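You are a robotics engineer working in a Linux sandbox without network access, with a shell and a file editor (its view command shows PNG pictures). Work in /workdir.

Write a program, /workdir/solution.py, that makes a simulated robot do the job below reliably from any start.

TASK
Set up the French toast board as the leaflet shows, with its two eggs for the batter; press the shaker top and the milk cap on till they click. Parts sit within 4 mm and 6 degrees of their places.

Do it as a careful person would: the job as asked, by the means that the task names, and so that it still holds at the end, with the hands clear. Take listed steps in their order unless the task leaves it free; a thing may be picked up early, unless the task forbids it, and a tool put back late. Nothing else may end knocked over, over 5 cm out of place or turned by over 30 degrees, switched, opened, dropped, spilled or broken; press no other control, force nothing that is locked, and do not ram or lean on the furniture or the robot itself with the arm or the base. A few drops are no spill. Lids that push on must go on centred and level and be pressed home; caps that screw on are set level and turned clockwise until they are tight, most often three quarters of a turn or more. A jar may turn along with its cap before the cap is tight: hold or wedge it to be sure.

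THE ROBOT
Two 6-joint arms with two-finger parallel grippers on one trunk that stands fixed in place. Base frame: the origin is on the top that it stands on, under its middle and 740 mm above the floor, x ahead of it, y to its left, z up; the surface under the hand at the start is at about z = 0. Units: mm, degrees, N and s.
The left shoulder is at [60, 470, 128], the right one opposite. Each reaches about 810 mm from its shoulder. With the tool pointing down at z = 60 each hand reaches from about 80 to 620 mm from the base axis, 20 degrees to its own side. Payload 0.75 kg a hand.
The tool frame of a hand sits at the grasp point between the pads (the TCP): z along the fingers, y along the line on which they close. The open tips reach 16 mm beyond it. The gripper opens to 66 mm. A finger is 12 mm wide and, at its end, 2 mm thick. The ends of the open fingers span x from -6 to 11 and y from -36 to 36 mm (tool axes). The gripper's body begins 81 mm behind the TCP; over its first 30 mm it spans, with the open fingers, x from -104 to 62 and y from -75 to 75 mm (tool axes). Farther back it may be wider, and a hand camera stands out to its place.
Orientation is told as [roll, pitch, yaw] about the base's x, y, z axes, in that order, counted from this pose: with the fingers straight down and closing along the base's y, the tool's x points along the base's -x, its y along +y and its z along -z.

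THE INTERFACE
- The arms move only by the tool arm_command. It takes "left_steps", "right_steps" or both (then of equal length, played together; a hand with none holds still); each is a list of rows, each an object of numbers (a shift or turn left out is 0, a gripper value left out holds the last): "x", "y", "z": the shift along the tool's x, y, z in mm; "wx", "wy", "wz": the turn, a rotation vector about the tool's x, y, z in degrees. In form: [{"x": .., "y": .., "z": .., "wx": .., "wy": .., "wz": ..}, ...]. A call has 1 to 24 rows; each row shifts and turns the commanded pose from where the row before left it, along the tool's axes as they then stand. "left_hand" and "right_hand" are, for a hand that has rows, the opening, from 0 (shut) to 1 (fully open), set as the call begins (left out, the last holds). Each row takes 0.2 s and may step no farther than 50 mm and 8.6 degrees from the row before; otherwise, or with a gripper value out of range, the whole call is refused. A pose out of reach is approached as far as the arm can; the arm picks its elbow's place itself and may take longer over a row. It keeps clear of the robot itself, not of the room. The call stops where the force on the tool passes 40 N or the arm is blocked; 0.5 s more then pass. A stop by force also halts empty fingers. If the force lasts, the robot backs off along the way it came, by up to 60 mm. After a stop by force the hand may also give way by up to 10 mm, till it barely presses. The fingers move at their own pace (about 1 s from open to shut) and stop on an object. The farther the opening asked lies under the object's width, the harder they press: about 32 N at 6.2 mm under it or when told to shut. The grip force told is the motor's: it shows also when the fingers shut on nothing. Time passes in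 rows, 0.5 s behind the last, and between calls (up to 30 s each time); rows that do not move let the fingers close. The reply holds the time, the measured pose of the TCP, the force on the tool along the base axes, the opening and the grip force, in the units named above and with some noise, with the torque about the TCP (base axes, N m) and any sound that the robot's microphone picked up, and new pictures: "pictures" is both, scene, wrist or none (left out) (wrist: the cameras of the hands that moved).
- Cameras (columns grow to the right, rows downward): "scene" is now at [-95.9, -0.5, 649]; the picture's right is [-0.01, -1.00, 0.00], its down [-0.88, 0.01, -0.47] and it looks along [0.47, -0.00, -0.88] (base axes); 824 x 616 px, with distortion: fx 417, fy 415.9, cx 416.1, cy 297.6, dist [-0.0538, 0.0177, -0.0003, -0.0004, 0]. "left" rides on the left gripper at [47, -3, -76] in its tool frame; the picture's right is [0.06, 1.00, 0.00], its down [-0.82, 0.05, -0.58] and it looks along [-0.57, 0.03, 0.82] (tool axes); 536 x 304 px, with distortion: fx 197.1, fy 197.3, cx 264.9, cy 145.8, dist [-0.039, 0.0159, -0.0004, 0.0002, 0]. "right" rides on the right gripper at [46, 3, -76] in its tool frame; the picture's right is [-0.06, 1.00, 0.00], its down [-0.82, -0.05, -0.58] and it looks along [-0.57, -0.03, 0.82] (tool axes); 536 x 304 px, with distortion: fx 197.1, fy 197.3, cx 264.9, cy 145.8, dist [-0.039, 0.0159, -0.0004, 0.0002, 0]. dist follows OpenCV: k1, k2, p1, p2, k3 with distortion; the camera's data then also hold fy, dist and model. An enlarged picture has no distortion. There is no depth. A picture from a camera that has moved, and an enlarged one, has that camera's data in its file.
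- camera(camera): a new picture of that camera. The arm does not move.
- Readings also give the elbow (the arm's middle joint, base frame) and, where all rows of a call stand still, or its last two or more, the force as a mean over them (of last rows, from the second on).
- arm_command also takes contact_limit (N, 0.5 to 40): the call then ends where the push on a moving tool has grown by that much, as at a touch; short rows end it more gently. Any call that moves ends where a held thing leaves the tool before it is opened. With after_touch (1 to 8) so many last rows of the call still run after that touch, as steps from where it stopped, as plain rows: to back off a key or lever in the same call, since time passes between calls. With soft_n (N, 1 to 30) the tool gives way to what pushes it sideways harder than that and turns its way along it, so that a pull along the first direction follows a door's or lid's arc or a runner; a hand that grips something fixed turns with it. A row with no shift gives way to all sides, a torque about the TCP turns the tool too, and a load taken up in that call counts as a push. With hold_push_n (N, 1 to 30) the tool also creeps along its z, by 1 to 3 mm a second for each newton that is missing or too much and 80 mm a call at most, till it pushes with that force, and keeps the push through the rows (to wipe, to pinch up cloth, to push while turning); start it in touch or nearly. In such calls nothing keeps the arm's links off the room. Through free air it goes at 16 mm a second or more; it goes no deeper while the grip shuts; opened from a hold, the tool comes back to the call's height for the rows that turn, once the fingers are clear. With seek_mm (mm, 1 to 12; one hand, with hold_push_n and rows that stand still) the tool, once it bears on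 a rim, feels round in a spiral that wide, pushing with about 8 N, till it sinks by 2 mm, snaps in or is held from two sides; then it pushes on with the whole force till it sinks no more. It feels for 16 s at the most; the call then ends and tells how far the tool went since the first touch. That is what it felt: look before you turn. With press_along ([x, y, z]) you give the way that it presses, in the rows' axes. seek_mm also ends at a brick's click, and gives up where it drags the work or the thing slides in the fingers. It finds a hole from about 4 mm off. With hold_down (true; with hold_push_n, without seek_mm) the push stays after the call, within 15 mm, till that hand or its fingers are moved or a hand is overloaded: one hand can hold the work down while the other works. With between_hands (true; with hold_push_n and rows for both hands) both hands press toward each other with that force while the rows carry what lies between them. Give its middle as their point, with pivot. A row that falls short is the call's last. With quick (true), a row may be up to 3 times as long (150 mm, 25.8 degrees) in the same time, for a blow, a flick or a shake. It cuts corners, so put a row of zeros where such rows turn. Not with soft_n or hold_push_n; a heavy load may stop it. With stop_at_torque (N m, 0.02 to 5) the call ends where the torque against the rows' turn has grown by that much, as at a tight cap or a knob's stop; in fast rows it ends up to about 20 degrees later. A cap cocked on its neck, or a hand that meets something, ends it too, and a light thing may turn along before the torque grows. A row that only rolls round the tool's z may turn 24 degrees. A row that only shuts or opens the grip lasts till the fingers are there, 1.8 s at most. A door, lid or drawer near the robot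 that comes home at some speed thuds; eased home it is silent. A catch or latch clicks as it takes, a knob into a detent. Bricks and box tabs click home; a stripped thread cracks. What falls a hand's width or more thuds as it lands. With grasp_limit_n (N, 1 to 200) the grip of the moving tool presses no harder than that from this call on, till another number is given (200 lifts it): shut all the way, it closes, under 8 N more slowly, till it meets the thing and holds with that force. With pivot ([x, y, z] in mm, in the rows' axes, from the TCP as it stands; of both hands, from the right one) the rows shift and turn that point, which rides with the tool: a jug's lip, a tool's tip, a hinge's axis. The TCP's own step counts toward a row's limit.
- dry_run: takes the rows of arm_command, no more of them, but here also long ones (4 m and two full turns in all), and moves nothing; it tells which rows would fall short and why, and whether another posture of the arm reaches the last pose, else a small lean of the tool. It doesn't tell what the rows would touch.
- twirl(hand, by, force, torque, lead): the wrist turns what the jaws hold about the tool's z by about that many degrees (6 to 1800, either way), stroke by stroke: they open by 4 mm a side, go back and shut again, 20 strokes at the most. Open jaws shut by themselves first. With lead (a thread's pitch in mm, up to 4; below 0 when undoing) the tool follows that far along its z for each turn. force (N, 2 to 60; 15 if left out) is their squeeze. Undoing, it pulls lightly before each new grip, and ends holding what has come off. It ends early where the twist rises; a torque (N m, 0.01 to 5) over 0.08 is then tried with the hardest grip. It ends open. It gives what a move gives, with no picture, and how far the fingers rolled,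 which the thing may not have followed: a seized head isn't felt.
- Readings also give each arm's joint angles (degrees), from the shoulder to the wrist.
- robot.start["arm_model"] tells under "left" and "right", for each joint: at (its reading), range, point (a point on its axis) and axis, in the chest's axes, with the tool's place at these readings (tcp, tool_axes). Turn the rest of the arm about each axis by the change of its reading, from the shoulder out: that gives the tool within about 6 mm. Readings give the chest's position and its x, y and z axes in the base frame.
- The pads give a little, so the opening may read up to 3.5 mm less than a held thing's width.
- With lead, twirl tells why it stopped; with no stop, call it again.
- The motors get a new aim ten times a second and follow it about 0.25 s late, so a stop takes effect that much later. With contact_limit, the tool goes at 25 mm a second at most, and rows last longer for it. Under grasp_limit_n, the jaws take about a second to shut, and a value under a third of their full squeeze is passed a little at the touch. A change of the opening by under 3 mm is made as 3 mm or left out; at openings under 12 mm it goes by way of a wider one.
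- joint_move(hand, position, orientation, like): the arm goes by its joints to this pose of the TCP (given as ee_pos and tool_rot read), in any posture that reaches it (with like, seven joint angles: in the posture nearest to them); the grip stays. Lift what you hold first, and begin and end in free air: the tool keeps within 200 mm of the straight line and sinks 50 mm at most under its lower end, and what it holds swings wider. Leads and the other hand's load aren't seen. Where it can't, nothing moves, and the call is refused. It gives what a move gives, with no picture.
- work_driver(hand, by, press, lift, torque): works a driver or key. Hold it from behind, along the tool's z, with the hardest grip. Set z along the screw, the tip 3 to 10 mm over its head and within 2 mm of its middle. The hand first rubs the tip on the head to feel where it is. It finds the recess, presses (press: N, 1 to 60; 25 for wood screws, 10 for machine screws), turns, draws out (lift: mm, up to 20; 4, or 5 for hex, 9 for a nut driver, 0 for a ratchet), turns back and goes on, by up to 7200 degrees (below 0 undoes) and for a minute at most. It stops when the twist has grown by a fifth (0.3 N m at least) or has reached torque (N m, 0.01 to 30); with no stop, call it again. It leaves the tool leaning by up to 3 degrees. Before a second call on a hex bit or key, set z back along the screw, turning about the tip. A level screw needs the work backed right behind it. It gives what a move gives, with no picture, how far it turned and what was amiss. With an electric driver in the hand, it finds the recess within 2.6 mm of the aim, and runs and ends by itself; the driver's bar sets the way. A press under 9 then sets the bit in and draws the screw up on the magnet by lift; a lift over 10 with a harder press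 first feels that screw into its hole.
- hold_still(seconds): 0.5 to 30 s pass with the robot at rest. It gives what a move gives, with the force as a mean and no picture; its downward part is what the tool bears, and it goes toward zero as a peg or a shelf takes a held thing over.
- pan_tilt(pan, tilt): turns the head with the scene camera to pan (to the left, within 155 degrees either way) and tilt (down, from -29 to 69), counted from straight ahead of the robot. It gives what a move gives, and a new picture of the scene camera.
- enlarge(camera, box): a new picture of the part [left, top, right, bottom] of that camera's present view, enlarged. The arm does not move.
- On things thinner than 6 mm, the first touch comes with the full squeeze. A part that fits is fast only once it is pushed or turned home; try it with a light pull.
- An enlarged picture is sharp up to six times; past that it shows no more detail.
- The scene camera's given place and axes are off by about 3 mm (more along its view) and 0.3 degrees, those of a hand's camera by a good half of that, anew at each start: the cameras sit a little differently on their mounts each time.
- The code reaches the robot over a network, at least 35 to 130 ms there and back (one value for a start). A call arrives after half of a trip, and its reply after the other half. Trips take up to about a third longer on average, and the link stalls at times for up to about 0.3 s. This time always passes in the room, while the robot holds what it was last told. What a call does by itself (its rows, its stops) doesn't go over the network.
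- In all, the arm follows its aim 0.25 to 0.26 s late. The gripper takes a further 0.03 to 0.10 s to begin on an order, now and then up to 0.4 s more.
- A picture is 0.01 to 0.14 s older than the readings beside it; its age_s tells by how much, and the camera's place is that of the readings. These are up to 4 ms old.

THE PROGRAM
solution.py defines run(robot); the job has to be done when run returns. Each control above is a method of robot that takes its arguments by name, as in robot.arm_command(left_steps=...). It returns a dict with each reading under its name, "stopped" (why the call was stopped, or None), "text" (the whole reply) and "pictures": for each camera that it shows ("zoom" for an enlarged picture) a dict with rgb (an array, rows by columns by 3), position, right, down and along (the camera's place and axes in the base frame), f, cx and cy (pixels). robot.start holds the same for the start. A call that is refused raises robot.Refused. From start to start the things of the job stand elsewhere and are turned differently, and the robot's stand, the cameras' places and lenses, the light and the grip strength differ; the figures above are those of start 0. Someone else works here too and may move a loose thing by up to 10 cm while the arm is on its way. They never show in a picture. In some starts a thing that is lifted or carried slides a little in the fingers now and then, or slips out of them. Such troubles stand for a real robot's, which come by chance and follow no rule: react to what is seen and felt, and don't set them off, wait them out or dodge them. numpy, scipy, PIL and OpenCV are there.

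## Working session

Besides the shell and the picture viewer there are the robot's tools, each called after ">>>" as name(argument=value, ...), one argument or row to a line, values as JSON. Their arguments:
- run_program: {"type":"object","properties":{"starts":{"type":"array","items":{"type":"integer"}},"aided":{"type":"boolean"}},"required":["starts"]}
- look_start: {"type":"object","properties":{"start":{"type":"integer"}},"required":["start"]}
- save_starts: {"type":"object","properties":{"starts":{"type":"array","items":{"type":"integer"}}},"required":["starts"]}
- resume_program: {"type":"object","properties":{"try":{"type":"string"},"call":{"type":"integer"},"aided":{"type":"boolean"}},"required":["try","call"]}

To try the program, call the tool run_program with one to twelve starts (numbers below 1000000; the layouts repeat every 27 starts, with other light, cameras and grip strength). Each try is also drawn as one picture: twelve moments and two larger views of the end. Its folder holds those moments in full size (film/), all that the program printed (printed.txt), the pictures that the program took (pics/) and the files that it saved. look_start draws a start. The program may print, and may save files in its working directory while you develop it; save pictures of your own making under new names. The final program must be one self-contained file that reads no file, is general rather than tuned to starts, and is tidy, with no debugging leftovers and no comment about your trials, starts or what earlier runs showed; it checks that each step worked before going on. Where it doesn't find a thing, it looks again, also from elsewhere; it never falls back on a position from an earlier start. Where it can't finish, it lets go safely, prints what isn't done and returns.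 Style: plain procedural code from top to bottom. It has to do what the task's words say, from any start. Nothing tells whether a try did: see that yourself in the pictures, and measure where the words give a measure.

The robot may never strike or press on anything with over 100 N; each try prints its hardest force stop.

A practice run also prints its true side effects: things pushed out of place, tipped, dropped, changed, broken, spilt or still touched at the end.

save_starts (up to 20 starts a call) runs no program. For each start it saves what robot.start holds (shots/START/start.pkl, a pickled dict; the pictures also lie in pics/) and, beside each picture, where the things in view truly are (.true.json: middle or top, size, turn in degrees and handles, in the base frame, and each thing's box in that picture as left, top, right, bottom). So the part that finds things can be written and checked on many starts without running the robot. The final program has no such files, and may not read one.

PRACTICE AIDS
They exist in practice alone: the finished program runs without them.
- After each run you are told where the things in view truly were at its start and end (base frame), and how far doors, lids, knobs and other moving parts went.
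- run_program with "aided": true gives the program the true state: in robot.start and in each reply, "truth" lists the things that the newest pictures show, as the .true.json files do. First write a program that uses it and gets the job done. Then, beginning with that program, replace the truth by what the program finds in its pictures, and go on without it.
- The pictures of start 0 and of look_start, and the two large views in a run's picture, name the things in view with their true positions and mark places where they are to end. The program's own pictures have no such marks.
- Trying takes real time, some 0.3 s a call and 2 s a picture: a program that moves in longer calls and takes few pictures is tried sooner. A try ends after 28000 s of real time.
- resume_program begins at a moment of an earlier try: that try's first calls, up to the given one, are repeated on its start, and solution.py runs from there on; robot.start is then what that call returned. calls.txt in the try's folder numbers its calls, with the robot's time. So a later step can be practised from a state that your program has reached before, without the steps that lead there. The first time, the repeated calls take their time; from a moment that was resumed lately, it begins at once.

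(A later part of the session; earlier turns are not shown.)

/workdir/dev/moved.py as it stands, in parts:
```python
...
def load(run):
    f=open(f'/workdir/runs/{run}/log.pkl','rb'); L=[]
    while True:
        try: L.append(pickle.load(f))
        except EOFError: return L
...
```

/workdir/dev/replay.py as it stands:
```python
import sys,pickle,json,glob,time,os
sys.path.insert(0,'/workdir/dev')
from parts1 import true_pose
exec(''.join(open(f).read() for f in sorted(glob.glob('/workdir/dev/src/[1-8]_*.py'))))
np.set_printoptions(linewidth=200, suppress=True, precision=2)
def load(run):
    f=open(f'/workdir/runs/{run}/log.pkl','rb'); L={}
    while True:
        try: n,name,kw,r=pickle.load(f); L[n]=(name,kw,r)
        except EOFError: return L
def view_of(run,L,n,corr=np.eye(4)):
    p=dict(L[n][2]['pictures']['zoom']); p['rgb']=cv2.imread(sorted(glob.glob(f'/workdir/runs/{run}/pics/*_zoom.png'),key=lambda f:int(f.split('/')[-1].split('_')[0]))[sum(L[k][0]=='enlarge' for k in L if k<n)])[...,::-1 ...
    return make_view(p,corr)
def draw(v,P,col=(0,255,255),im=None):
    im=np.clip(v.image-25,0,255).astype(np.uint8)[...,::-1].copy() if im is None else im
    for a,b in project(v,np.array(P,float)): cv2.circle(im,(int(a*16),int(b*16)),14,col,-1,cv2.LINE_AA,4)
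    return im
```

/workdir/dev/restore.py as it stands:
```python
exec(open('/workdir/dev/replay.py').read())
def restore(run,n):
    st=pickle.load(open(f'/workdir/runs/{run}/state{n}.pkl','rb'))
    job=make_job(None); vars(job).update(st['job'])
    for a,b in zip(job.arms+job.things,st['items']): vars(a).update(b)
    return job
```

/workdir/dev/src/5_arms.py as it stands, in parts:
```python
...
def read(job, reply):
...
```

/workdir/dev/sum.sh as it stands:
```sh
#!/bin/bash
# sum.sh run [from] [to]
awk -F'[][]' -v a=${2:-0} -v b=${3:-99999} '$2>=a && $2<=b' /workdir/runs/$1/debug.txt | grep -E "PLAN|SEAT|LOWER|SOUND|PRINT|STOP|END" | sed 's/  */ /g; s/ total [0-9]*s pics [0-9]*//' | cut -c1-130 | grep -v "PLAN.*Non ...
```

>>> run_program(
  starts=[1,2,4,5,6,8,10,11,15,16,19,23],
  aided=true,
)

```text
start 1: the program ran to its end; ended at 722 s after 647 calls; force stops 0; side effects: none; picture: runs/023_start1/film.png
truly, at the start (base frame, mm): station board middle [372.0, -11.0, 36.0], turned -97.0 degrees; dipping tub middle [467.0, 367.0, 42.0], turned -79.0 degrees; dipping tub middle [453.0, -345.0, 42.0], turned -90.0 degrees; white egg middle [347.0, 390.0, 32.0], turned -79.0 degrees; white egg middle [364.0, 302.0, 32.0], turned -79.0 degrees; small milk bottle middle [335.0, -277.0, 59.0], turned -90.0 degrees; square cinnamon shaker middle [335.0, -351.0, 44.0], turned -90.0 degrees; vanilla bottle middle [335.0, -419.0, 49.0], turned -90.0 degrees; beating fork middle [278.0, 331.0, 18.0], turned -169.0 degrees; milk bottle cap middle [270.0, -403.0, 10.0], turned -21.0 degrees; shaker top middle [114.0, -316.0, 8.0], turned 41.0 degrees; milk and spice tray middle [365.0, -345.0, 6.0], turned -90.0 degrees; egg tray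 middle [380.0, 350.0, 8.0], turned -79.0 degrees; french toast board leaflet middle [630.0, -10.0, 133.0], turned -90.0 degrees
truly, at the end (base frame, mm): station board middle [372.0, -11.0, 36.0], turned -97.0 degrees; dipping tub middle [430.0, 78.0, 54.0], turned -97.0 degrees; dipping tub middle [406.0, -110.0, 54.0], turned -96.0 degrees; white egg middle [319.0, 97.0, 44.0], turned -118.0 degrees; white egg middle [326.0, 161.0, 44.0], turned -101.0 degrees; small milk bottle middle [307.0, 19.0, 71.0], turned -98.0 degrees; square cinnamon shaker middle [298.0, -56.0, 56.0], turned -97.0 degrees; vanilla bottle middle [291.0, -120.0, 61.0], turned -97.0 degrees; beating fork middle [283.0, -174.0, 118.0], turned -97.0 degrees; milk bottle cap middle [307.0, 19.0, 123.0], turned 1.0 degrees; shaker top middle [298.0, -56.0, 91.0], turned -25.0 degrees; yellow napkin middle [136.0, 749.0, 24.0], its own corners [[103.0, 779.0, 1.0], [124.0, 631.0, 5.0], [165.0, 775.0, 59.0], [144.0, 873.0, -11.0]], 22% lying open; milk and spice tray middle [365.0, -345.0, 6.0], turned -90.0 degrees; egg tray middle [380.0, 351.0, 8.0], turned -79.0 degrees
The board is set up.

start 2: the program ran to its end; ended at 1288 s after 1146 calls; force stops 0; side effects: none; picture: runs/023_start2/film.png
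truly, at the start (base frame, mm): station board middle [273.0, -65.0, 36.0], turned 172.0 degrees; dipping tub middle [457.0, 303.0, 42.0], turned -92.0 degrees; dipping tub middle [460.0, -440.0, 42.0], turned -95.0 degrees; white egg middle [346.0, 353.0, 32.0], turned -92.0 degrees; white egg middle [342.0, 263.0, 32.0], turned -92.0 degrees; small milk bottle middle [348.0, -363.0, 59.0], turned -95.0 degrees; square cinnamon shaker middle [342.0, -436.0, 44.0], turned -95.0 degrees; vanilla bottle middle [337.0, -504.0, 49.0], turned -95.0 degrees; beating fork middle [265.0, 311.0, 18.0], turned 178.0 degrees; milk bottle cap middle [116.0, -321.0, 6.0], turned 61.0 degrees; shaker top middle [280.0, -440.0, 12.0], turned 73.0 degrees; french toast board leaflet middle [631.0, -81.0, 133.0], turned -88.0 degrees; egg tray middle [369.0, 307.0, 8.0], turned -92.0 degrees; milk and spice tray middle [373.0, -433.0, 6.0], turned -95.0 degrees
truly, at the end (base frame, mm): station board middle [273.0, -65.0, 36.0], turned 172.0 degrees; dipping tub middle [173.0, -98.0, 54.0], turned 172.0 degrees; dipping tub middle [362.0, -122.0, 54.0], turned -6.0 degrees; white egg middle [446.0, -19.0, 44.0], turned -86.0 degrees; white egg middle [380.0, -12.0, 44.0], turned -129.0 degrees; small milk bottle middle [304.0, 0.0, 71.0], turned -8.0 degrees; square cinnamon shaker middle [229.0, 10.0, 56.0], turned -7.0 degrees; vanilla bottle middle [165.0, 19.0, 61.0], turned 38.0 degrees; beating fork middle [110.0, 24.0, 118.0], turned -127.0 degrees; milk bottle cap middle [304.0, 0.0, 123.0], turned 128.0 degrees; shaker top middle [229.0, 10.0, 91.0], turned 112.0 degrees; yellow napkin middle [136.0, 699.0, 24.0], its own corners [[103.0, 729.0, 1.0], [124.0, 581.0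, 5.0], [165.0, 725.0, 59.0], [144.0, 823.0, -11.0]], 22% lying open; milk and spice tray middle [373.0, -433.0, 6.0], turned -95.0 degrees; egg tray middle [369.0, 307.0, 8.0], turned -92.0 degrees
Setback: the fingers haven't closed on the vanilla alone
The board is set up.

start 4: the program ran to its end; ended at 861 s after 783 calls; force stops 0; side effects: none; picture: runs/023_start4/film.png
truly, at the start (base frame, mm): station board middle [292.0, 91.0, 36.0], turned -9.0 degrees; dipping tub middle [455.0, 440.0, 42.0], turned -98.0 degrees; dipping tub middle [503.0, -273.0, 42.0], turned -96.0 degrees; white egg middle [350.0, 500.0, 32.0], turned -98.0 degrees; white egg middle [337.0, 411.0, 32.0], turned -98.0 degrees; small milk bottle middle [393.0, -194.0, 59.0], turned -96.0 degrees; square cinnamon shaker middle [385.0, -267.0, 44.0], turned -96.0 degrees; vanilla bottle middle [378.0, -335.0, 49.0], turned -96.0 degrees; beating fork middle [265.0, 467.0, 18.0], turned 172.0 degrees; milk bottle cap middle [142.0, -165.0, 6.0], turned -35.0 degrees; shaker top middle [113.0, -253.0, 8.0], turned -142.0 degrees; milk and spice tray middle [416.0, -264.0, 6.0], turned -96.0 degrees; french toast board leaflet middle [630.0, 90.0, 133.0], turned -90.0 degrees; egg tray middle [368.0, 452.0, 8.0], turned -98.0 degrees
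truly, at the end (base frame, mm): station board middle [292.0, 91.0, 36.0], turned -9.0 degrees; dipping tub middle [206.0, 150.0, 54.0], turned 173.0 degrees; dipping tub middle [394.0, 122.0, 54.0], turned -9.0 degrees; white egg middle [121.0, 49.0, 44.0], turned 179.0 degrees; white egg middle [183.0, 39.0, 44.0], turned -154.0 degrees; small milk bottle middle [260.0, 27.0, 71.0], turned -27.0 degrees; square cinnamon shaker middle [335.0, 17.0, 56.0], turned -99.0 degrees; vanilla bottle middle [398.0, 6.0, 61.0], turned -9.0 degrees; beating fork middle [453.0, -3.0, 118.0], turned -158.0 degrees; milk bottle cap middle [260.0, 27.0, 123.0], turned -59.0 degrees; shaker top middle [335.0, 17.0, 91.0], turned 166.0 degrees; egg tray middle [368.0, 452.0, 8.0], turned -98.0 degrees; milk and spice tray middle [416.0, -264.0, 6.0], turned -96.0 degrees
Setback: the right hand has lost its hold
The board is set up.

start 5: the program ran to its end; ended at 724 s after 652 calls; force stops 0; side effects: none; picture: runs/023_start5/film.png
truly, at the start (base frame, mm): station board middle [270.0, 11.0, 36.0], turned 178.0 degrees; dipping tub middle [463.0, 347.0, 42.0], turned -106.0 degrees; dipping tub middle [490.0, -382.0, 42.0], turned -92.0 degrees; white egg middle [367.0, 421.0, 32.0], turned -106.0 degrees; white egg middle [342.0, 335.0, 32.0], turned -106.0 degrees; small milk bottle middle [374.0, -310.0, 59.0], turned -92.0 degrees; square cinnamon shaker middle [372.0, -384.0, 44.0], turned -92.0 degrees; vanilla bottle middle [369.0, -452.0, 49.0], turned -92.0 degrees; beating fork middle [279.0, 400.0, 18.0], turned 164.0 degrees; milk bottle cap middle [171.0, -360.0, 6.0], turned -26.0 degrees; shaker top middle [73.0, -334.0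, 8.0], turned -40.0 degrees; milk and spice tray middle [402.0, -379.0, 6.0], turned -92.0 degrees; french toast board leaflet middle [631.0, -16.0, 133.0], turned -91.0 degrees; egg tray middle [379.0, 371.0, 8.0], turned -106.0 degrees
truly, at the end (base frame, mm): station board middle [270.0, 11.0, 36.0], turned 178.0 degrees; dipping tub middle [174.0, -30.0, 54.0], turned 178.0 degrees; dipping tub middle [365.0, -37.0, 54.0], turned -1.0 degrees; white egg middle [438.0, 74.0, 44.0], turned -137.0 degrees; white egg middle [374.0, 75.0, 44.0], turned -139.0 degrees; small milk bottle middle [294.0, 78.0, 71.0], turned -2.0 degrees; square cinnamon shaker middle [218.0, 81.0, 56.0], turned -2.0 degrees; vanilla bottle middle [156.0, 84.0, 61.0], turned -3.0 degrees; beating fork middle [102.0, 85.0, 118.0], turned 178.0 degrees; milk bottle cap middle [294.0, 78.0, 123.0], turned 107.0 degrees; shaker top middle [218.0, 81.0, 91.0], turned -148.0 degrees; yellow napkin middle [136.0, 749.0, 24.0], its own corners [[103.0, 779.0, 1.0], [124.0, 631.0, 5.0], [165.0, 775.0, 59.0], [144.0, 873.0, -11.0]], 22% lying open; milk and spice tray middle [402.0, -379.0, 6.0], turned -92.0 degrees; egg tray middle [380.0, 371.0, 8.0], turned -106.0 degrees
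The board is set up.

start 6: the program ran to its end; ended at 841 s after 720 calls; force stops 0; side effects: none; picture: runs/023_start6/film.png
truly, at the start (base frame, mm): station board middle [330.0, 51.0, 36.0], turned -89.0 degrees; dipping tub middle [443.0, 397.0, 42.0], turned -99.0 degrees; dipping tub middle [476.0, -327.0, 42.0], turned -85.0 degrees; white egg middle [338.0, 459.0, 32.0], turned -99.0 degrees; white egg middle [324.0, 370.0, 32.0], turned -99.0 degrees; small milk bottle middle [353.0, -270.0, 59.0], turned -85.0 degrees; square cinnamon shaker middle [359.0, -344.0, 44.0], turned -85.0 degrees; vanilla bottle middle [366.0, -412.0, 49.0], turned -85.0 degrees; beating fork middle [253.0, 426.0, 18.0], turned 171.0 degrees; milk bottle cap middle [85.0, -249.0, 6.0], turned 171.0 degrees; shaker top middle [163.0, -247.0, 8.0], turned -28.0 degrees; milk and spice tray middle [389.0, -335.0, 6.0], turned -85.0 degrees; french toast board leaflet middle [631.0, 35.0, 133.0], turned -91.0 degrees; egg tray middle [356.0, 410.0, 8.0], turned -99.0 degrees
truly, at the end (base frame, mm): station board middle [330.0, 51.0, 36.0], turned -89.0 degrees; dipping tub middle [374.0, 148.0, 54.0], turned -87.0 degrees; dipping tub middle [378.0, -43.0, 54.0], turned -88.0 degrees; white egg middle [260.0, 150.0, 44.0], turned -152.0 degrees; white egg middle [260.0, 214.0, 44.0], turned -128.0 degrees; small milk bottle middle [263.0, 72.0, 71.0], turned -90.0 degrees; square cinnamon shaker middle [264.0, -4.0, 56.0], turned 1.0 degrees; vanilla bottle middle [265.0, -69.0, 61.0], turned -89.0 degrees; beating fork middle [265.0, -123.0, 118.0], turned -89.0 degrees; milk bottle cap middle [263.0, 72.0, 123.0], turned -142.0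 degrees; shaker top middle [264.0, -4.0, 91.0], turned -55.0 degrees; egg tray middle [356.0, 410.0, 8.0], turned -99.0 degrees; yellow napkin middle [136.0, 799.0, 24.0], its own corners [[103.0, 829.0, 1.0], [124.0, 681.0, 5.0], [165.0, 825.0, 59.0], [144.0, 923.0, -11.0]], 22% lying open; milk and spice tray middle [389.0, -335.0, 6.0], turned -85.0 degrees
Setback: the tub is not where it was
Setback: the cap is not in the hand as it should be
The board is set up.

start 8: the program ran to its end; ended at 745 s after 691 calls; force stops 0; side effects: none; picture: runs/023_start8/film.png
truly, at the start (base frame, mm): station board middle [282.0, -141.0, 36.0], turned -179.0 degrees; dipping tub middle [479.0, 312.0, 42.0], turned -89.0 degrees; dipping tub middle [458.0, -433.0, 42.0], turned -96.0 degrees; white egg middle [365.0, 355.0, 32.0], turned -89.0 degrees; white egg middle [367.0, 265.0, 32.0], turned -89.0 degrees; small milk bottle middle [347.0, -353.0, 59.0], turned -96.0 degrees; square cinnamon shaker middle [340.0, -427.0, 44.0], turned -96.0 degrees; vanilla bottle middle [333.0, -494.0, 49.0], turned -96.0 degrees; beating fork middle [287.0, 308.0, 18.0], turned -179.0 degrees; milk bottle cap middle [109.0, -331.0, 6.0], turned 154.0 degrees; shaker top middle [255.0, -452.0, 12.0], turned -96.0 degrees; milk and spice tray middle [370.0, -424.0, 6.0], turned -96.0 degrees; french toast board leaflet middle [634.0, -71.0, 133.0], turned -88.0 degrees; egg tray middle [391.0, 310.0, 8.0], turned -89.0 degrees
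truly, at the end (base frame, mm): station board middle [282.0, -141.0, 36.0], turned -179.0 degrees; dipping tub middle [187.0, -188.0, 54.0], turned 179.0 degrees; dipping tub middle [378.0, -185.0, 54.0], turned 1.0 degrees; white egg middle [445.0, -71.0, 44.0], turned -71.0 degrees; white egg middle [381.0, -71.0, 44.0], turned -131.0 degrees; small milk bottle middle [302.0, -73.0, 71.0], turned 1.0 degrees; square cinnamon shaker middle [228.0, -74.0, 56.0], turned 0.0 degrees; vanilla bottle middle [164.0, -75.0, 61.0], turned 1.0 degrees; beating fork middle [109.0, -76.0, 118.0], turned -180.0 degrees; milk bottle cap middle [302.0, -73.0, 123.0], turned -145.0 degrees; shaker top middle [228.0, -74.0, 91.0], turned -49.0 degrees; yellow napkin middle [136.0, 699.0, 24.0], its own corners [[103.0, 729.0, 1.0], [124.0, 581.0, 5.0], [165.0, 725.0, 59.0], [144.0, 823.0, -11.0]], 22% lying open; milk and spice tray middle [370.0, -424.0, 6.0], turned -96.0 degrees; egg tray middle [392.0, 310.0, 8.0], turned -89.0 degrees
Setback: it found no way there; nothing moved
Setback: the fingers haven't closed on the cap alone
Setback: the fork is not where it was
The board is set up.

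start 10: the program ran to its end; ended at 757 s after 642 calls; force stops 0; side effects: none; picture: runs/023_start10/film.png
truly, at the start (base frame, mm): station board middle [374.0, 37.0, 36.0], turned -95.0 degrees; dipping tub middle [469.0, 422.0, 42.0], turned -87.0 degrees; dipping tub middle [471.0, -319.0, 42.0], turned -86.0 degrees; white egg middle [354.0, 462.0, 32.0], turned -87.0 degrees; white egg middle [359.0, 372.0, 32.0], turned -87.0 degrees; small milk bottle middle [348.0, -259.0, 59.0], turned -86.0 degrees; square cinnamon shaker middle [354.0, -333.0, 44.0], turned -86.0 degrees; vanilla bottle middle [358.0, -401.0, 49.0], turned -86.0 degrees; beating fork middle [278.0, 413.0, 18.0], turned -177.0 degrees; milk bottle cap middle [140.0, -243.0, 6.0], turned 19.0 degrees; shaker top middle [279.0, -268.0, 12.0], turned 28.0 degrees; milk and spice tray middle [383.0, -325.0, 6.0], turned -86.0 degrees; egg tray middle [382.0, 418.0, 8.0], turned -87.0 degrees; french toast board leaflet middle [637.0, 29.0, 133.0], turned -91.0 degrees
truly, at the end (base frame, mm): station board middle [374.0, 38.0, 36.0], turned -95.0 degrees; dipping tub middle [428.0, 127.0, 54.0], turned -98.0 degrees; dipping tub middle [411.0, -60.0, 54.0], turned -94.0 degrees; white egg middle [317.0, 143.0, 44.0], turned -137.0 degrees; white egg middle [322.0, 208.0, 44.0], turned -107.0 degrees; small milk bottle middle [309.0, 66.0, 71.0], turned -97.0 degrees; square cinnamon shaker middle [302.0, -9.0, 56.0], turned -5.0 degrees; vanilla bottle middle [295.0, -74.0, 61.0], turned -96.0 degrees; beating fork middle [291.0, -127.0, 118.0], turned -96.0 degrees; milk bottle cap middle [309.0, 66.0, 123.0], turned 75.0 degrees; shaker top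 middle [302.0, -9.0, 91.0], turned 69.0 degrees; egg tray middle [382.0, 418.0, 8.0], turned -87.0 degrees; yellow napkin middle [136.0, 799.0, 24.0], its own corners [[103.0, 829.0, 1.0], [124.0, 681.0, 5.0], [165.0, 825.0, 59.0], [144.0, 923.0, -11.0]], 22% lying open; milk and spice tray middle [383.0, -325.0, 6.0], turned -86.0 degrees
The board is set up.

start 11: the program ran to its end; ended at 736 s after 626 calls; force stops 0; side effects: none; picture: runs/023_start11/film.png
truly, at the start (base frame, mm): station board middle [321.0, 3.0, 36.0], turned -90.0 degrees; dipping tub middle [427.0, 364.0, 42.0], turned -92.0 degrees; dipping tub middle [418.0, -383.0, 42.0], turned -96.0 degrees; white egg middle [316.0, 413.0, 32.0], turned -92.0 degrees; white egg middle [313.0, 323.0, 32.0], turned -92.0 degrees; small milk bottle middle [308.0, -302.0, 59.0], turned -96.0 degrees; square cinnamon shaker middle [300.0, -376.0, 44.0], turned -96.0 degrees; vanilla bottle middle [292.0, -444.0, 49.0], turned -96.0 degrees; beating fork middle [236.0, 371.0, 18.0], turned 178.0 degrees; milk bottle cap middle [93.0, -296.0, 6.0], turned -48.0 degrees; shaker top middle [229.0, -380.0, 12.0], turned -160.0 degrees; french toast board leaflet middle [580.0, -10.0, 133.0], turned -90.0 degrees; egg tray middle [340.0, 367.0, 8.0], turned -92.0 degrees; milk and spice tray middle [330.0, -373.0, 6.0], turned -96.0 degrees
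truly, at the end (base frame, mm): station board middle [321.0, 3.0, 36.0], turned -90.0 degrees; dipping tub middle [366.0, 99.0, 54.0], turned -91.0 degrees; dipping tub middle [367.0, -91.0, 54.0], turned -90.0 degrees; white egg middle [253.0, 104.0, 44.0], turned -151.0 degrees; white egg middle [252.0, 167.0, 44.0], turned -122.0 degrees; small milk bottle middle [254.0, 25.0, 71.0], turned -90.0 degrees; square cinnamon shaker middle [254.0, -51.0, 56.0], turned -90.0 degrees; vanilla bottle middle [253.0, -115.0, 61.0], turned -90.0 degrees; beating fork middle [254.0, -170.0, 118.0], turned -90.0 degrees; milk bottle cap middle [254.0, 25.0, 123.0], turned -138.0 degrees; shaker top middle [254.0, -51.0, 91.0], turned -140.0 degrees; yellow napkin middle [86.0, 749.0, 24.0], its own corners [[53.0, 779.0, 1.0], [74.0, 631.0, 5.0], [115.0, 775.0, 59.0], [94.0, 873.0, -11.0]], 22% lying open; milk and spice tray middle [330.0, -373.0, 6.0], turned -96.0 degrees; egg tray middle [340.0, 367.0, 8.0], turned -92.0 degrees
The board is set up.

start 15: the program ran to its end; ended at 677 s after 618 calls; force stops 0; side effects: none; picture: runs/023_start15/film.png
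truly, at the start (base frame, mm): station board middle [287.0, -89.0, 36.0], turned -158.0 degrees; dipping tub middle [457.0, 338.0, 42.0], turned -81.0 degrees; dipping tub middle [469.0, -406.0, 42.0], turned -93.0 degrees; white egg middle [339.0, 365.0, 32.0], turned -81.0 degrees; white egg middle [352.0, 276.0, 32.0], turned -81.0 degrees; small milk bottle middle [354.0, -332.0, 59.0], turned -93.0 degrees; square cinnamon shaker middle [351.0, -406.0, 44.0], turned -93.0 degrees; vanilla bottle middle [348.0, -474.0, 49.0], turned -93.0 degrees; beating fork middle [267.0, 309.0, 18.0], turned -171.0 degrees; milk bottle cap middle [186.0, -327.0, 6.0], turned -12.0 degrees; shaker top middle [287.0, -339.0, 12.0], turned -94.0 degrees; milk and spice tray middle [381.0, -402.0, 6.0], turned -93.0 degrees; french toast board leaflet middle [630.0, -60.0, 133.0], turned -90.0 degrees; egg tray middle [370.0, 325.0, 8.0], turned -81.0 degrees
truly, at the end (base frame, mm): station board middle [287.0, -89.0, 36.0], turned -158.0 degrees; dipping tub middle [393.0, -96.0, 54.0], turned -158.0 degrees; dipping tub middle [217.0, -166.0, 54.0], turned 22.0 degrees; white egg middle [355.0, 12.0, 44.0], turned -131.0 degrees; white egg middle [416.0, 36.0, 44.0], turned -89.0 degrees; small milk bottle middle [282.0, -18.0, 71.0], turned 22.0 degrees; square cinnamon shaker middle [211.0, -47.0, 56.0], turned -68.0 degrees; vanilla bottle middle [152.0, -71.0, 61.0], turned 22.0 degrees; beating fork middle [101.0, -90.0, 118.0], turned -155.0 degrees; milk bottle cap middle [282.0, -18.0, 123.0], turned -20.0 degrees; shaker top middle [211.0, -47.0, 91.0], turned -74.0 degrees; yellow napkin middle [136.0, 699.0, 24.0], its own corners [[103.0, 729.0, 1.0],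 [124.0, 581.0, 5.0], [165.0, 725.0, 59.0], [144.0, 823.0, -11.0]], 22% lying open; milk and spice tray middle [381.0, -402.0, 6.0], turned -93.0 degrees; egg tray middle [370.0, 325.0, 8.0], turned -81.0 degrees
The board is set up.

start 16: the program ran to its end; ended at 804 s after 714 calls; force stops 0; side effects: none; picture: runs/023_start16/film.png
truly, at the start (base frame, mm): station board middle [284.0, 84.0, 36.0], turned -15.0 degrees; dipping tub middle [441.0, 453.0, 42.0], turned -99.0 degrees; dipping tub middle [453.0, -245.0, 42.0], turned -90.0 degrees; white egg middle [336.0, 515.0, 32.0], turned -99.0 degrees; white egg middle [322.0, 426.0, 32.0], turned -99.0 degrees; small milk bottle middle [335.0, -177.0, 59.0], turned -90.0 degrees; square cinnamon shaker middle [335.0, -251.0, 44.0], turned -90.0 degrees; vanilla bottle middle [335.0, -319.0, 49.0], turned -90.0 degrees; beating fork middle [251.0, 482.0, 18.0], turned 171.0 degrees; milk bottle cap middle [110.0, -278.0, 6.0], turned -152.0 degrees; shaker top middle [240.0, -171.0, 12.0], turned -165.0 degrees; milk and spice tray middle [365.0, -245.0, 6.0], turned -90.0 degrees; egg tray middle [354.0, 466.0, 8.0], turned -99.0 degrees; french toast board leaflet middle [636.0, 105.0, 133.0], turned -90.0 degrees
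truly, at the end (base frame, mm): station board middle [284.0, 84.0, 36.0], turned -15.0 degrees; dipping tub middle [205.0, 153.0, 54.0], turned 162.0 degrees; dipping tub middle [388.0, 103.0, 54.0], turned -16.0 degrees; white egg middle [106.0, 63.0, 44.0], turned 171.0 degrees; white egg middle [170.0, 45.0, 44.0], turned -161.0 degrees; small milk bottle middle [245.0, 25.0, 71.0], turned -16.0 degrees; square cinnamon shaker middle [317.0, 5.0, 56.0], turned -105.0 degrees; vanilla bottle middle [380.0, -12.0, 61.0], turned -16.0 degrees; beating fork middle [433.0, -27.0, 118.0], turned 166.0 degrees; milk bottle cap middle [245.0, 25.0, 123.0], turned 162.0 degrees; shaker top middle [317.0, 5.0, 91.0], turned 179.0 degrees; egg tray middle [354.0, 466.0, 8.0], turned -99.0 degrees; yellow napkin middle [136.0, 849.0, 24.0], its own corners [[103.0, 879.0, 1.0], [124.0, 731.0, 5.0], [165.0, 875.0, 59.0], [144.0, 973.0, -11.0]], 22% lying open; milk and spice tray middle [367.0, -242.0, 6.0], turned -91.0 degrees
The board is set up.

start 19: the program ran to its end; ended at 698 s after 629 calls; force stops 0; side effects: none; picture: runs/023_start19/film.png
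truly, at the start (base frame, mm): station board middle [275.0, 79.0, 36.0], turned -90.0 degrees; dipping tub middle [424.0, 435.0, 42.0], turned -99.0 degrees; dipping tub middle [406.0, -256.0, 42.0], turned -88.0 degrees; white egg middle [320.0, 497.0, 32.0], turned -99.0 degrees; white egg middle [305.0, 409.0, 32.0], turned -99.0 degrees; small milk bottle middle [287.0, -191.0, 59.0], turned -88.0 degrees; square cinnamon shaker middle [289.0, -265.0, 44.0], turned -88.0 degrees; vanilla bottle middle [290.0, -333.0, 49.0], turned -88.0 degrees; beating fork middle [234.0, 466.0, 18.0], turned 171.0 degrees; milk bottle cap middle [205.0, -267.0, 10.0], turned -24.0 degrees; shaker top middle [89.0, -162.0, 8.0], turned -4.0 degrees; milk and spice tray middle [318.0, -258.0, 6.0], turned -88.0 degrees; egg tray middle [337.0, 449.0, 8.0], turned -99.0 degrees; french toast board leaflet middle [580.0, 90.0, 133.0], turned -90.0 degrees
truly, at the end (base frame, mm): station board middle [275.0, 79.0, 36.0], turned -90.0 degrees; dipping tub middle [321.0, 173.0, 54.0], turned -91.0 degrees; dipping tub middle [319.0, -17.0, 54.0], turned -90.0 degrees; white egg middle [207.0, 180.0, 44.0], turned 180.0 degrees; white egg middle [208.0, 245.0, 44.0], turned -144.0 degrees; small milk bottle middle [206.0, 102.0, 71.0], turned -91.0 degrees; square cinnamon shaker middle [206.0, 26.0, 56.0], turned -90.0 degrees; vanilla bottle middle [206.0, -39.0, 61.0], turned -91.0 degrees; beating fork middle [206.0, -93.0, 118.0], turned -90.0 degrees; milk bottle cap middle [206.0, 102.0, 123.0], turned 35.0 degrees; shaker top middle [206.0, 26.0, 91.0], turned -35.0 degrees; egg tray middle [337.0, 449.0, 8.0], turned -99.0 degrees; milk and spice tray middle [318.0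, -258.0, 6.0], turned -88.0 degrees; yellow napkin middle [86.0, 849.0, 24.0], its own corners [[53.0, 879.0, 1.0], [74.0, 731.0, 5.0], [115.0, 875.0, 59.0], [94.0, 973.0, -11.0]], 22% lying open
The board is set up.

start 23: the program ran to its end; ended at 741 s after 692 calls; force stops 0; side effects: none; picture: runs/023_start23/film.png
truly, at the start (base frame, mm): station board middle [354.0, -8.0, 36.0], turned -85.0 degrees; dipping tub middle [459.0, 348.0, 42.0], turned -101.0 degrees; dipping tub middle [471.0, -373.0, 42.0], turned -94.0 degrees; white egg middle [357.0, 415.0, 32.0], turned -101.0 degrees; white egg middle [339.0, 326.0, 32.0], turned -101.0 degrees; small milk bottle middle [358.0, -296.0, 59.0], turned -94.0 degrees; square cinnamon shaker middle [353.0, -369.0, 44.0], turned -94.0 degrees; vanilla bottle middle [347.0, -437.0, 49.0], turned -94.0 degrees; beating fork middle [271.0, 386.0, 18.0], turned 169.0 degrees; milk bottle cap middle [113.0, -291.0, 6.0], turned 130.0 degrees; shaker top middle [289.0, -379.0, 12.0], turned 68.0 degrees; milk and spice tray middle [383.0, -366.0, 6.0], turned -94.0 degrees; french toast board leaflet middle [630.0, -10.0, 133.0], turned -90.0 degrees; egg tray middle [373.0, 366.0, 8.0], turned -101.0 degrees
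truly, at the end (base frame, mm): station board middle [354.0, -8.0, 36.0], turned -85.0 degrees; dipping tub middle [391.0, 90.0, 54.0], turned -88.0 degrees; dipping tub middle [407.0, -98.0, 54.0], turned -85.0 degrees; white egg middle [278.0, 86.0, 44.0], turned -143.0 degrees; white egg middle [271.0, 151.0, 44.0], turned -126.0 degrees; small milk bottle middle [284.0, 8.0, 71.0], turned -84.0 degrees; square cinnamon shaker middle [291.0, -68.0, 56.0], turned -85.0 degrees; vanilla bottle middle [297.0, -131.0, 61.0], turned -85.0 degrees; beating fork middle [302.0, -185.0, 118.0], turned 95.0 degrees; milk bottle cap middle [284.0, 8.0, 123.0], turned 76.0 degrees; shaker top middle [291.0, -68.0, 91.0], turned 86.0 degrees; yellow napkin middle [136.0, 749.0, 24.0], its own corners [[103.0, 779.0, 1.0], [124.0, 631.0, 5.0], [165.0, 775.0, 59.0], [144.0, 873.0, -11.0]], 22% lying open; milk and spice tray middle [383.0, -366.0, 6.0], turned -94.0 degrees; egg tray middle [373.0, 365.0, 8.0], turned -101.0 degrees
The board is set up.
```

```bash
cd /workdir/dev; ls ../runs/023_start2 | grep -v "^o0\|^o1\|^state" ; ./sum.sh 023_start2 480; echo; ./sum.sh 023_start4 260 | grep -v LOWER
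```

```text
calls.txt
debug.txt
film
film.png
log.pkl
pics
printed.txt
solution.py
[480] SEAT top [ 0. -0.3 1.2 0.5 0.3 -44.9] True False
[493] LOWER 1.8
[505] SOUND snap F [0.4, 5.1, 28.2] [0.7, 0.0, 0.4]
[515] SEAT top [ 0.3 0.1 -0.6 0.5 0.1 -44.9] True True
[517] PLAN vanilla right gap 44 tilt 0 q [ -7. -9. 127. 1. 61. -61.] -> [ 78. 30. 69. 1. 79. -62.] 2.4s
[557] LOWER 0.6
[567] SEAT vanilla [ 1.9 -0.1 0.6 0.1 -0.5 0.5] True False
[569] PLAN fork left gap 36.6 tilt 40 q [ 59. 11. 131. -34. 69. -6.] -> [ 70. 7. 126. 82. 32. -110.] 1.2s
[619] LOWER -1.0
[630] SEAT vanilla [ 1.4 0.3 -0.1 -0.2 -0.6 131.8] False False
[630] SEAT fork [ 0.9 -0.8 -2. -0.3 -0.1 60.7] False False
[632] PLAN vanilla left gap 44 tilt 22 q [69. 32. 71. 18. 89. 58.] -> [68. 20. 90. 22. 65. 99.] 2.4s
[646] PRINT Setback: the fingers haven't closed on the vanilla alone
[657] SEAT vanilla [ 1. 0.3 0. 0.3 -0.1 -0.4] True False
[657] SEAT fork [ 0.9 -0.8 -2. -0.3 -0.1 60.7] False False
[659] PLAN fork right gap 32 tilt 32 q [ 72. 18. 77. 33. 75. 106.] -> [ 72. 18. 77. 32. 75. 107.] 0.9s
[680] LOWER -1.9
[691] SEAT vanilla [ 0.8 0.3 -0. 0.3 -0.4 135.1] False False
[691] SEAT fork [-1. -0.8 -2. 0. 1. 59.7] False False
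[693] PLAN vanilla right gap 44 tilt 22 q [ 71. 21. 86. 22. 60. 117.] -> [69. 33. 67. 23. 84. 76.] 2.5s
[713] LOWER -1.5
[724] SEAT vanilla [ 0.7 -0.3 0. 0.2 -0.3 43. ] False False
[724] SEAT fork [-1. -0.8 -2. 0. 1. 59.7] False False
[726] PLAN vanilla left gap 44 tilt 22 q [68. 20. 90. 23. 65. 96.] -> [69. 31. 72. 18. 87. 61.] 1.9s
[747] LOWER -2.0
[758] SEAT vanilla [-0.5 1.2 0. 0.3 0.1 1.4] True False
[758] SEAT fork [-1. -0.8 -2. 0. 1. 59.7] False False
[760] PLAN fork right gap 32 tilt 32 q [ 73. 17. 77. 31. 74. 107.] -> [ 72. 18. 76. 32. 75. 107.] 0.8s
[781] LOWER -2.2
[792] SEAT fork [-0.8 0.1 -2.2 0. 0.9 59.2] False False
[794] PLAN fork right gap 32 tilt 32 q [ 73. 17. 78. 31. 73. 108.] -> [ 72. 18. 76. 32. 75. 107.] 0.8s
[849] LOWER -4.4
[860] SEAT vanilla [ -0.4 1.2 -0.1 0.2 -0.3 136.7] False False
[860] SEAT fork [-1.3 -0.1 -4.4 -0. 0.7 59.8] False False
[862] PLAN vanilla right gap 44 tilt 22 q [ 71. 22. 85. 22. 62. -64.] -> [ 70. 33. 66. 23. 85. -103.] 2.1s
[884] LOWER 0.8
[895] SEAT vanilla [ 0.2 0. -0. 0.3 -0.2 43.4] False False
[895] SEAT fork [-1.3 -0.1 -4.4 -0. 0.7 59.8] False False
[897] PLAN fork right gap 32 tilt 32 q [ 73. 17. 78. 32. 74. 107.] -> [ 72. 18. 76. 32. 75. 107.] 1.0s
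[946] LOWER -5.0
[956] SEAT fork [ 0.4 0.7 -4.9 -0.3 -0.1 59.8] False False
[958] PLAN fork right gap 32 tilt 32 q [ 72. 18. 78. 32. 74. 106.] -> [ 72. 18. 76. 32. 75. 107.] 1.0s
[1007] LOWER -4.7
[1017] SEAT fork [-1.2 -0.2 -4. -0. 0.8 60. ] False False
[1019] PLAN fork right gap 32 tilt 32 q [ 72. 18. 77. 32. 74. 107.] -> [ 72. 18. 76. 32. 75. 107.] 0.8s
[1069] LOWER -4.1
[1080] SEAT fork [-1.8 0.6 -4.5 -0. 0.8 60.2] False False
[1082] PLAN fork right gap 32 tilt 32 q [ 72. 18. 77. 32. 74. 106.] -> [ 72. 18. 76. 32. 75. 107.] 0.9s
[1135] LOWER -3.9
[1146] SEAT fork [-1.3 0.4 -3.5 -0. 0.8 60.2] True False
[1146] PRINT The board is set up.
[1146] END 1719s pics 320

[295] SEAT milk [ -1.9 -1.6 0.8 0.7 0.3 178.5] True False
[297] PLAN cap right gap 63 tilt 12 q [ 69. 5. 129. 12. 42. -78.] -> [ 66. 33. 61. 5. 78. -45.] 2.1s
[340] SEAT cap [ 0.9 0.1 1.7 0.2 0.2 165.1] True False
[362] SOUND snap F [0.8, 1.2, 20.4] [0.6, 0.0, 0.0]
[372] SEAT cap [ -0.6 -0.1 -1.1 0.6 0.4 165.2] True True
[374] PLAN shaker right gap 56 tilt 12 q [ 36. 4. 113. -11. 52. 30.] -> [ 65. 41. 53. -14. 80. 60.] 1.3s
[423] SEAT shaker [-1.1 -0.1 0.6 -0.1 0.1 90. ] True False
[425] PLAN top right gap 61.4 tilt 12 q [ 67. -9. 146. 13. 43. -94.] -> [ 59. 38. 58. 3. 75. -38.] 1.9s
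[470] SEAT top [ 0.4 -0.3 0.5 0.4 0.1 -134.9] True False
[493] SOUND snap F [2.0, -2.2, 23.6] [0.5, -0.2, 0.0]
[503] SEAT top [ 0.1 0.1 0.1 0.7 0.3 -135. ] True True
[505] PLAN vanilla right gap 44 tilt 22 q [ 37. 3. 117. -29. 62. 100.] -> [ 59. 35. 64. -13. 60. 25.] 2.9s
[521] STOPPED stopped in row 4 (right hand): the held thing left the tool; the commanded pose is now the measured one
[521] PRINT Setback: the right hand has lost its hold
[533] PLAN vanilla right gap 44 tilt 12 q [ 29. -3. 121. -13. 53. 40.] -> [ 54. 45. 46. 2. 79. -28.] 3.6s
[579] SEAT vanilla [ -1.3 -1.3 0.9 0.2 -0.4 -179.7] True False
[581] PLAN fork left gap 36.6 tilt 39 q [ 30. -6. 153. -49. 54. -20.] -> [ 35. 48. 54. 53. 73. -86.] 1.2s
[637] SEAT fork [-0.1 0.5 0.4 0.6 -0. 59.8] False False
[639] PLAN fork left gap 32 tilt 31 q [53. 33. 52. -9. 65. 22.] -> [ 47. 33. 52. 12. 65. -17.] 0.6s
[676] SEAT fork [-0.1 -1.4 -0.1 0.3 -0.2 29.4] False False
[678] PLAN fork left gap 32 tilt 32 q [ 47. 34. 51. 12. 66. -18.] -> [ 47. 33. 52. 12. 65. -17.] 0.8s
[716] SEAT fork [-0.6 1.1 -0.2 0.4 -0.2 29.5] False False
[718] PLAN fork left gap 32 tilt 32 q [ 47. 33. 52. 12. 66. -18.] -> [ 47. 33. 52. 12. 65. -17.] 0.8s
[749] SEAT fork [-0.8 0.9 -0.3 0.4 -0.2 28.8] False False
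[751] PLAN fork left gap 32 tilt 32 q [ 47. 33. 52. 13. 66. -19.] -> [ 47. 33. 52. 12. 65. -17.] 0.7s
[783] SEAT fork [ 0.8 -0.9 -0.1 0.4 -0.3 28.7] False False
[783] PRINT The board is set up.
[783] END 1275s pics 231
```

```bash
cd /workdir/dev; grep -E "fit .* (vanilla)" ../runs/023_start2/debug.txt | sed 's/  */ /g; s/\[ /[/g' | cut -c1-165 | sed -n 1,24p; grep -E "fit .* (milk)" ../runs/023_start4/debug.txt | sed 's/  */ /g; s/\[ /[/g' | cut -c1-165 | head -20; grep -E "SURVEY" ../runs/023_start2/debug.txt | sed -n '9,14p'
```

```text
[24] fit search vanilla 1 share 0.87/0.89 n 256 d [-0.2 -0.3 0.8 -0. 0.1 -4.1] [333.7 -508.3 4.8] yaw 85.9 tilt 0.1 | e-t [-3.2 -4.3 0.3] yaw -95.0 tilt 0 z 4.0
[24] fit search vanilla 1 share 0.85/0.87 n 256 d [-0.1 0.1 0.1 -0. 0. -0.1] [333.6 -508.2 4.9] yaw 85.7 tilt 0.1 | e-t [-3.3 -4.2 0.4] yaw -95.0 tilt 0 z 4.0
[522] fit spot vanilla 2 share 0.82/0.85 n 333 d [0.4 -0.7 -0.8 0.1 0.1 0.1] [333.9 -508.7 4.1] yaw 85.8 tilt 0.2 | e-t [-3. -4.8 -0.4] yaw -95.0 tilt 0 z 4.0
[528] fit spot vanilla 1 share 0.83/0.86 n 80 d [0.1 -0.3 0.8 -0.1 -0. 0.1] [334. -509.3 4.9] yaw 85.8 tilt 0.2 | e-t [-2.8 -5.3 0.4] yaw -95.0 tilt 0 z 4.0
[531] fit spot vanilla 1 share 0.82/0.85 n 106 d [0.1 -0.5 0.8 -0.1 -0.1 0. ] [334.2 -509.9 5.7] yaw 85.9 tilt 0.2 | e-t [-2.7 -5.8 1.2] yaw -95.0 tilt 0 z 4.0
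[542] fit check_hold vanilla 2 share 0.79/0.87 n 312 d [-1.2 0.3 -0. 0.9 -1.4 0.1] [164.2 18.9 99.2] yaw 172.0 tilt 1.5 | e-t [-1.8 -2.7 0.7] yaw -8.0 tilt 1 z 98.0
[547] fit check_hold vanilla 2 share 0.82/0.89 n 288 d [0.3 -0.2 0.5 0.1 -0. -0.1] [165. 13.7 39.7] yaw 172.0 tilt 0.2 | e-t [-1. -3.2 0.2] yaw -8.0 tilt 0 z 39.0
[564] fit measure vanilla 2 share 0.83/0.89 n 269 d [-0.4 0.2 0. -0.1 0.2 0.6] [162.4 15.5 16.6] yaw 172.7 tilt 0.5 | e-t [-1.2 -3.4 0.1] yaw -8.0 tilt 0 z 16.0
[630] fit recheck vanilla 1 share 0.72/0.80 n 206 d [-0.8 0.3 -0.1 -0.3 0.2 -0.2] [163.1 15.1 15.9] yaw 172.1 tilt 0.4 | e-t [-0.7 -3.7 -0.6] yaw -8.0 tilt 0 z 16.0
[630] fit recheck vanilla 1 share 0.68/0.78 n 212 d [-0. 0. 0. -0. 0.2 0. ] [162.8 15.1 15.9] yaw -55.9 tilt 0.5 | e-t [-0.9 -3.7 -0.6] yaw -8.0 tilt 0 z 16.0
[637] fit spot vanilla 2 share 0.76/0.86 n 264 d [0.5 0. -1.2 -0. -0.1 -0.1] [163.4 15.1 14.7] yaw -56.0 tilt 0.5 | e-t [-0.3 -3.7 -1.8] yaw -8.0 tilt 0 z 16.0
[641] fit spot vanilla 1 share 0.95/0.95 n 61 d [0.3 -0.1 -0.9 -0.1 0.1 0. ] [163.6 14.8 13.8] yaw -55.9 tilt 0.6 | e-t [-0. -3.9 -2.7] yaw -8.0 tilt 0 z 16.0
[644] fit spot vanilla 1 share 0.97/0.97 n 70 d [0.1 0. -0.1 0.2 0.1 0. ] [163.5 15.1 13.7] yaw -55.9 tilt 0.6 | e-t [-0. -3.7 -2.8] yaw -8.0 tilt 0 z 16.0
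[653] fit measure vanilla 2 share 0.74/0.83 n 262 d [-0.5 0.1 1.2 -0.1 -0.1 -0.3] [163.1 15. 14.9] yaw -56.3 tilt 0.6 | e-t [-0.5 -3.7 -1.6] yaw -8.0 tilt 0 z 16.0
[657] fit recheck vanilla 1 share 0.73/0.81 n 206 d [-0.9 0.3 -0. -0.3 0.1 -0.4] [163.2 15.1 16. ] yaw 171.9 tilt 0.3 | e-t [-0.7 -3.7 -0.5] yaw -8.0 tilt 0 z 16.0
[657] fit recheck vanilla 1 share 0.72/0.80 n 206 d [0. 0. 0. -0. 0. -0.] [163.2 15. 16. ] yaw 171.9 tilt 0.3 | e-t [-0.7 -3.7 -0.5] yaw -8.0 tilt 0 z 16.0
[691] fit recheck vanilla 1 share 0.70/0.76 n 207 d [-0.9 0.4 -0. -0.3 -0. -0.4] [163.3 15. 16. ] yaw 171.9 tilt 0.3 | e-t [-0.7 -3.7 -0.5] yaw -8.0 tilt 0 z 16.0
[691] fit recheck vanilla 1 share 0.74/0.81 n 212 d [0. -0. 0. -0. -0. 0.5] [163.4 15. 16. ] yaw -52.7 tilt 0.4 | e-t [-0.6 -3.7 -0.5] yaw -8.0 tilt 0 z 16.0
[698] fit spot vanilla 2 share 0.71/0.76 n 252 d [0.6 0. -1.3 0. 0.2 -0.2] [163.6 15. 14.7] yaw -52.8 tilt 0.4 | e-t [-0.2 -3.7 -1.8] yaw -8.0 tilt 0 z 16.0
[702] fit spot vanilla 1 share 0.94/0.93 n 61 d [0.3 -0.7 -0.7 0.1 0.1 -0. ] [163.8 14.5 14. ] yaw -52.8 tilt 0.4 | e-t [-0. -4.3 -2.5] yaw -8.0 tilt 0 z 16.0
[705] fit spot vanilla 1 share 0.92/0.92 n 70 d [-0.3 -0.2 0.9 0.2 -0.1 0. ] [163.6 14.5 14.9] yaw -52.8 tilt 0.2 | e-t [-0.2 -4.4 -1.6] yaw -8.0 tilt 0 z 16.0
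[720] fit measure vanilla 2 share 0.73/0.81 n 257 d [0.4 0.9 0.5 -0.4 -0.1 0.4] [164.5 15.4 15. ] yaw -7.0 tilt 0.3 | e-t [-0.5 -3.3 -1.5] yaw 37.0 tilt 0 z 16.0
[724] fit recheck vanilla 1 share 0.65/0.79 n 203 d [-0.3 0.7 -0. -0.3 0.1 4.6] [163.9 15.4 16. ] yaw 176.9 tilt 0.3 | e-t [-1.1 -3.3 -0.5] yaw 37.0 tilt 0 z 16.0
[724] fit recheck vanilla 1 share 0.69/0.77 n 205 d [-0. 0. 0. 0.1 0.2 -0.6] [163.6 15.6 16. ] yaw -144.7 tilt 0.4 | e-t [-1.2 -3.2 -0.5] yaw 37.0 tilt 0 z 16.0
[26] fit search milk 1 share 0.92/0.91 n 355 d [-1.9 0.6 0.7 0.1 0.1 -0.2] [392. -192.3 4.7] yaw 104.8 tilt 0.1 | e-t [-0.9 1.6 0.7] yaw -96.0 tilt 0 z 4.0
[26] fit search milk 1 share 0.90/0.90 n 357 d [-0.1 0. 0.1 0. 0.1 -0. ] [391.8 -192.2 4.8] yaw 104.8 tilt 0.2 | e-t [-1. 1.7 0.8] yaw -96.0 tilt 0 z 4.0
[254] fit spot milk 2 share 0.86/0.85 n 476 d [-0. -0. 0.1 -0. 0. -0.1] [391.8 -192.3 4.9] yaw 104.8 tilt 0.2 | e-t [-1.1 1.7 0.9] yaw -96.0 tilt 0 z 4.0
[258] fit spot milk 1 share 0.82/0.81 n 127 d [0.1 0.4 -0. -0.1 -0.1 -0. ] [392. -192.1 4.9] yaw 104.8 tilt 0.1 | e-t [-1. 2. 0.9] yaw -96.0 tilt 0 z 4.0
[261] fit spot milk 1 share 0.87/0.84 n 170 d [-0.2 -0.1 0.1 -0. -0.2 0. ] [392. -192.3 5. ] yaw 104.8 tilt 0.1 | e-t [-1.1 1.8 1. ] yaw -96.0 tilt 0 z 4.0
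[269] fit check_hold milk 2 share 0.59/0.54 n 424 d [-0.7 2.2 0.1 -0.7 -0.5 -1.9] [260.9 32.5 47.7] yaw 169.8 tilt 0.8 | e-t [-0.7 1. -0.3] yaw -29.0 tilt 0 z 48.0
[269] fit check_hold milk 2 share 0.60/0.54 n 421 d [-1.1 2.4 0.6 -0.9 -0.7 -3.7] [260.8 32.4 48.2] yaw 167.9 tilt 1.0 | e-t [-1. 1. 0.2] yaw -29.0 tilt 0 z 48.0
[269] fit check_hold milk 2 share 0.61/0.56 n 422 d [-0.1 0. 0. -0. -0.1 0. ] [260.8 32.4 48.2] yaw 168.0 tilt 1.1 | e-t [-1.1 1.1 0.2] yaw -29.0 tilt 0 z 48.0
[273] fit check_hold milk 2 share 0.63/0.59 n 420 d [-0.4 0.3 1.2 -0. -0.5 -0.2] [260.4 28.4 42.4] yaw 171.1 tilt 0.7 | e-t [-0.9 1. 0.4] yaw -27.0 tilt 1 z 41.0
[273] fit check_hold milk 2 share 0.64/0.60 n 419 d [-0.4 0.3 1.5 -0. -0.3 -0.2] [260.2 28.4 42.7] yaw 171.1 tilt 0.6 | e-t [-1. 1. 0.7] yaw -27.0 tilt 1 z 41.0
[273] fit check_hold milk 2 share 0.64/0.59 n 419 d [-0. -0.1 0. 0. -0. -0.1] [260.2 28.4 42.7] yaw 171.0 tilt 0.6 | e-t [-1. 1. 0.7] yaw -27.0 tilt 1 z 41.0
[292] fit measure milk 2 share 0.77/0.76 n 413 d [-1.6 -0.7 -1.4 0.1 0.5 -1.5] [258.4 27.9 16.8] yaw 170.0 tilt 0.5 | e-t [-1.2 1. 0.7] yaw -27.0 tilt 0 z 16.0
[432] SURVEY boa 0.83 tra 0.90 tra 0.85 tub 0.93 tub 0.97 egg 0.84 egg 0.82 mil 0.77 cap 0.85 sha 0.81 top 0.76 van 0.79 for 0.74 tra 0.90 tra 0.85
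[480] SURVEY boa 0.83 tra 0.90 tra 0.85 tub 0.93 tub 0.97 egg 0.84 egg 0.81 mil 0.75 cap 0.84 sha 0.78 top 0.83 van 0.78 for 0.74 tra 0.90 tra 0.85
[515] SURVEY boa 0.83 tra 0.89 tra 0.85 tub 0.93 tub 0.97 egg 0.84 egg 0.83 mil 0.76 cap 0.85 sha 0.78 top 0.88 van 0.78 for 0.74 tra 0.89 tra 0.85
[567] SURVEY boa 0.81 tra 0.90 tra 0.85 tub 0.92 tub 0.97 egg 0.84 egg 0.82 mil 0.75 cap 0.85 sha 0.76 top 0.88 van 0.64 for 0.74 tra 0.90 tra 0.85
[630] SURVEY boa 0.78 tra 0.90 tra 0.85 tub 0.93 tub 0.97 egg 0.84 egg 0.82 mil 0.76 cap 0.85 sha 0.76 top 0.88 van 0.53 van 0.49 for 0.64 tra 0.90 tra 0.85
[657] SURVEY boa 0.77 tra 0.89 tra 0.85 tub 0.93 tub 0.97 egg 0.84 egg 0.81 mil 0.76 cap 0.84 sha 0.76 top 0.88 van 0.48 van 0.52 for 0.64 tra 0.89 tra 0.85
```

```bash
cd /workdir/dev; cat > t.py <<'EOF'
exec(open('/workdir/dev/restore.py').read())
ims=[]
for run,ns in (('023_start4',(26,254,292)),('023_start2',(24,564,630))):
    L=load(run)
    ims.append(np.hstack([cv2.resize(np.clip(view_of(run,L,n).image-25,0,255).astype(np.uint8)[...,::-1],(440,330),interpolation=cv2.INTER_AREA) for n in ns]))
cv2.imwrite('a.png',np.vstack(ims))
EOF
rm -f a.png; python t.py
```

```text
(no output)
```

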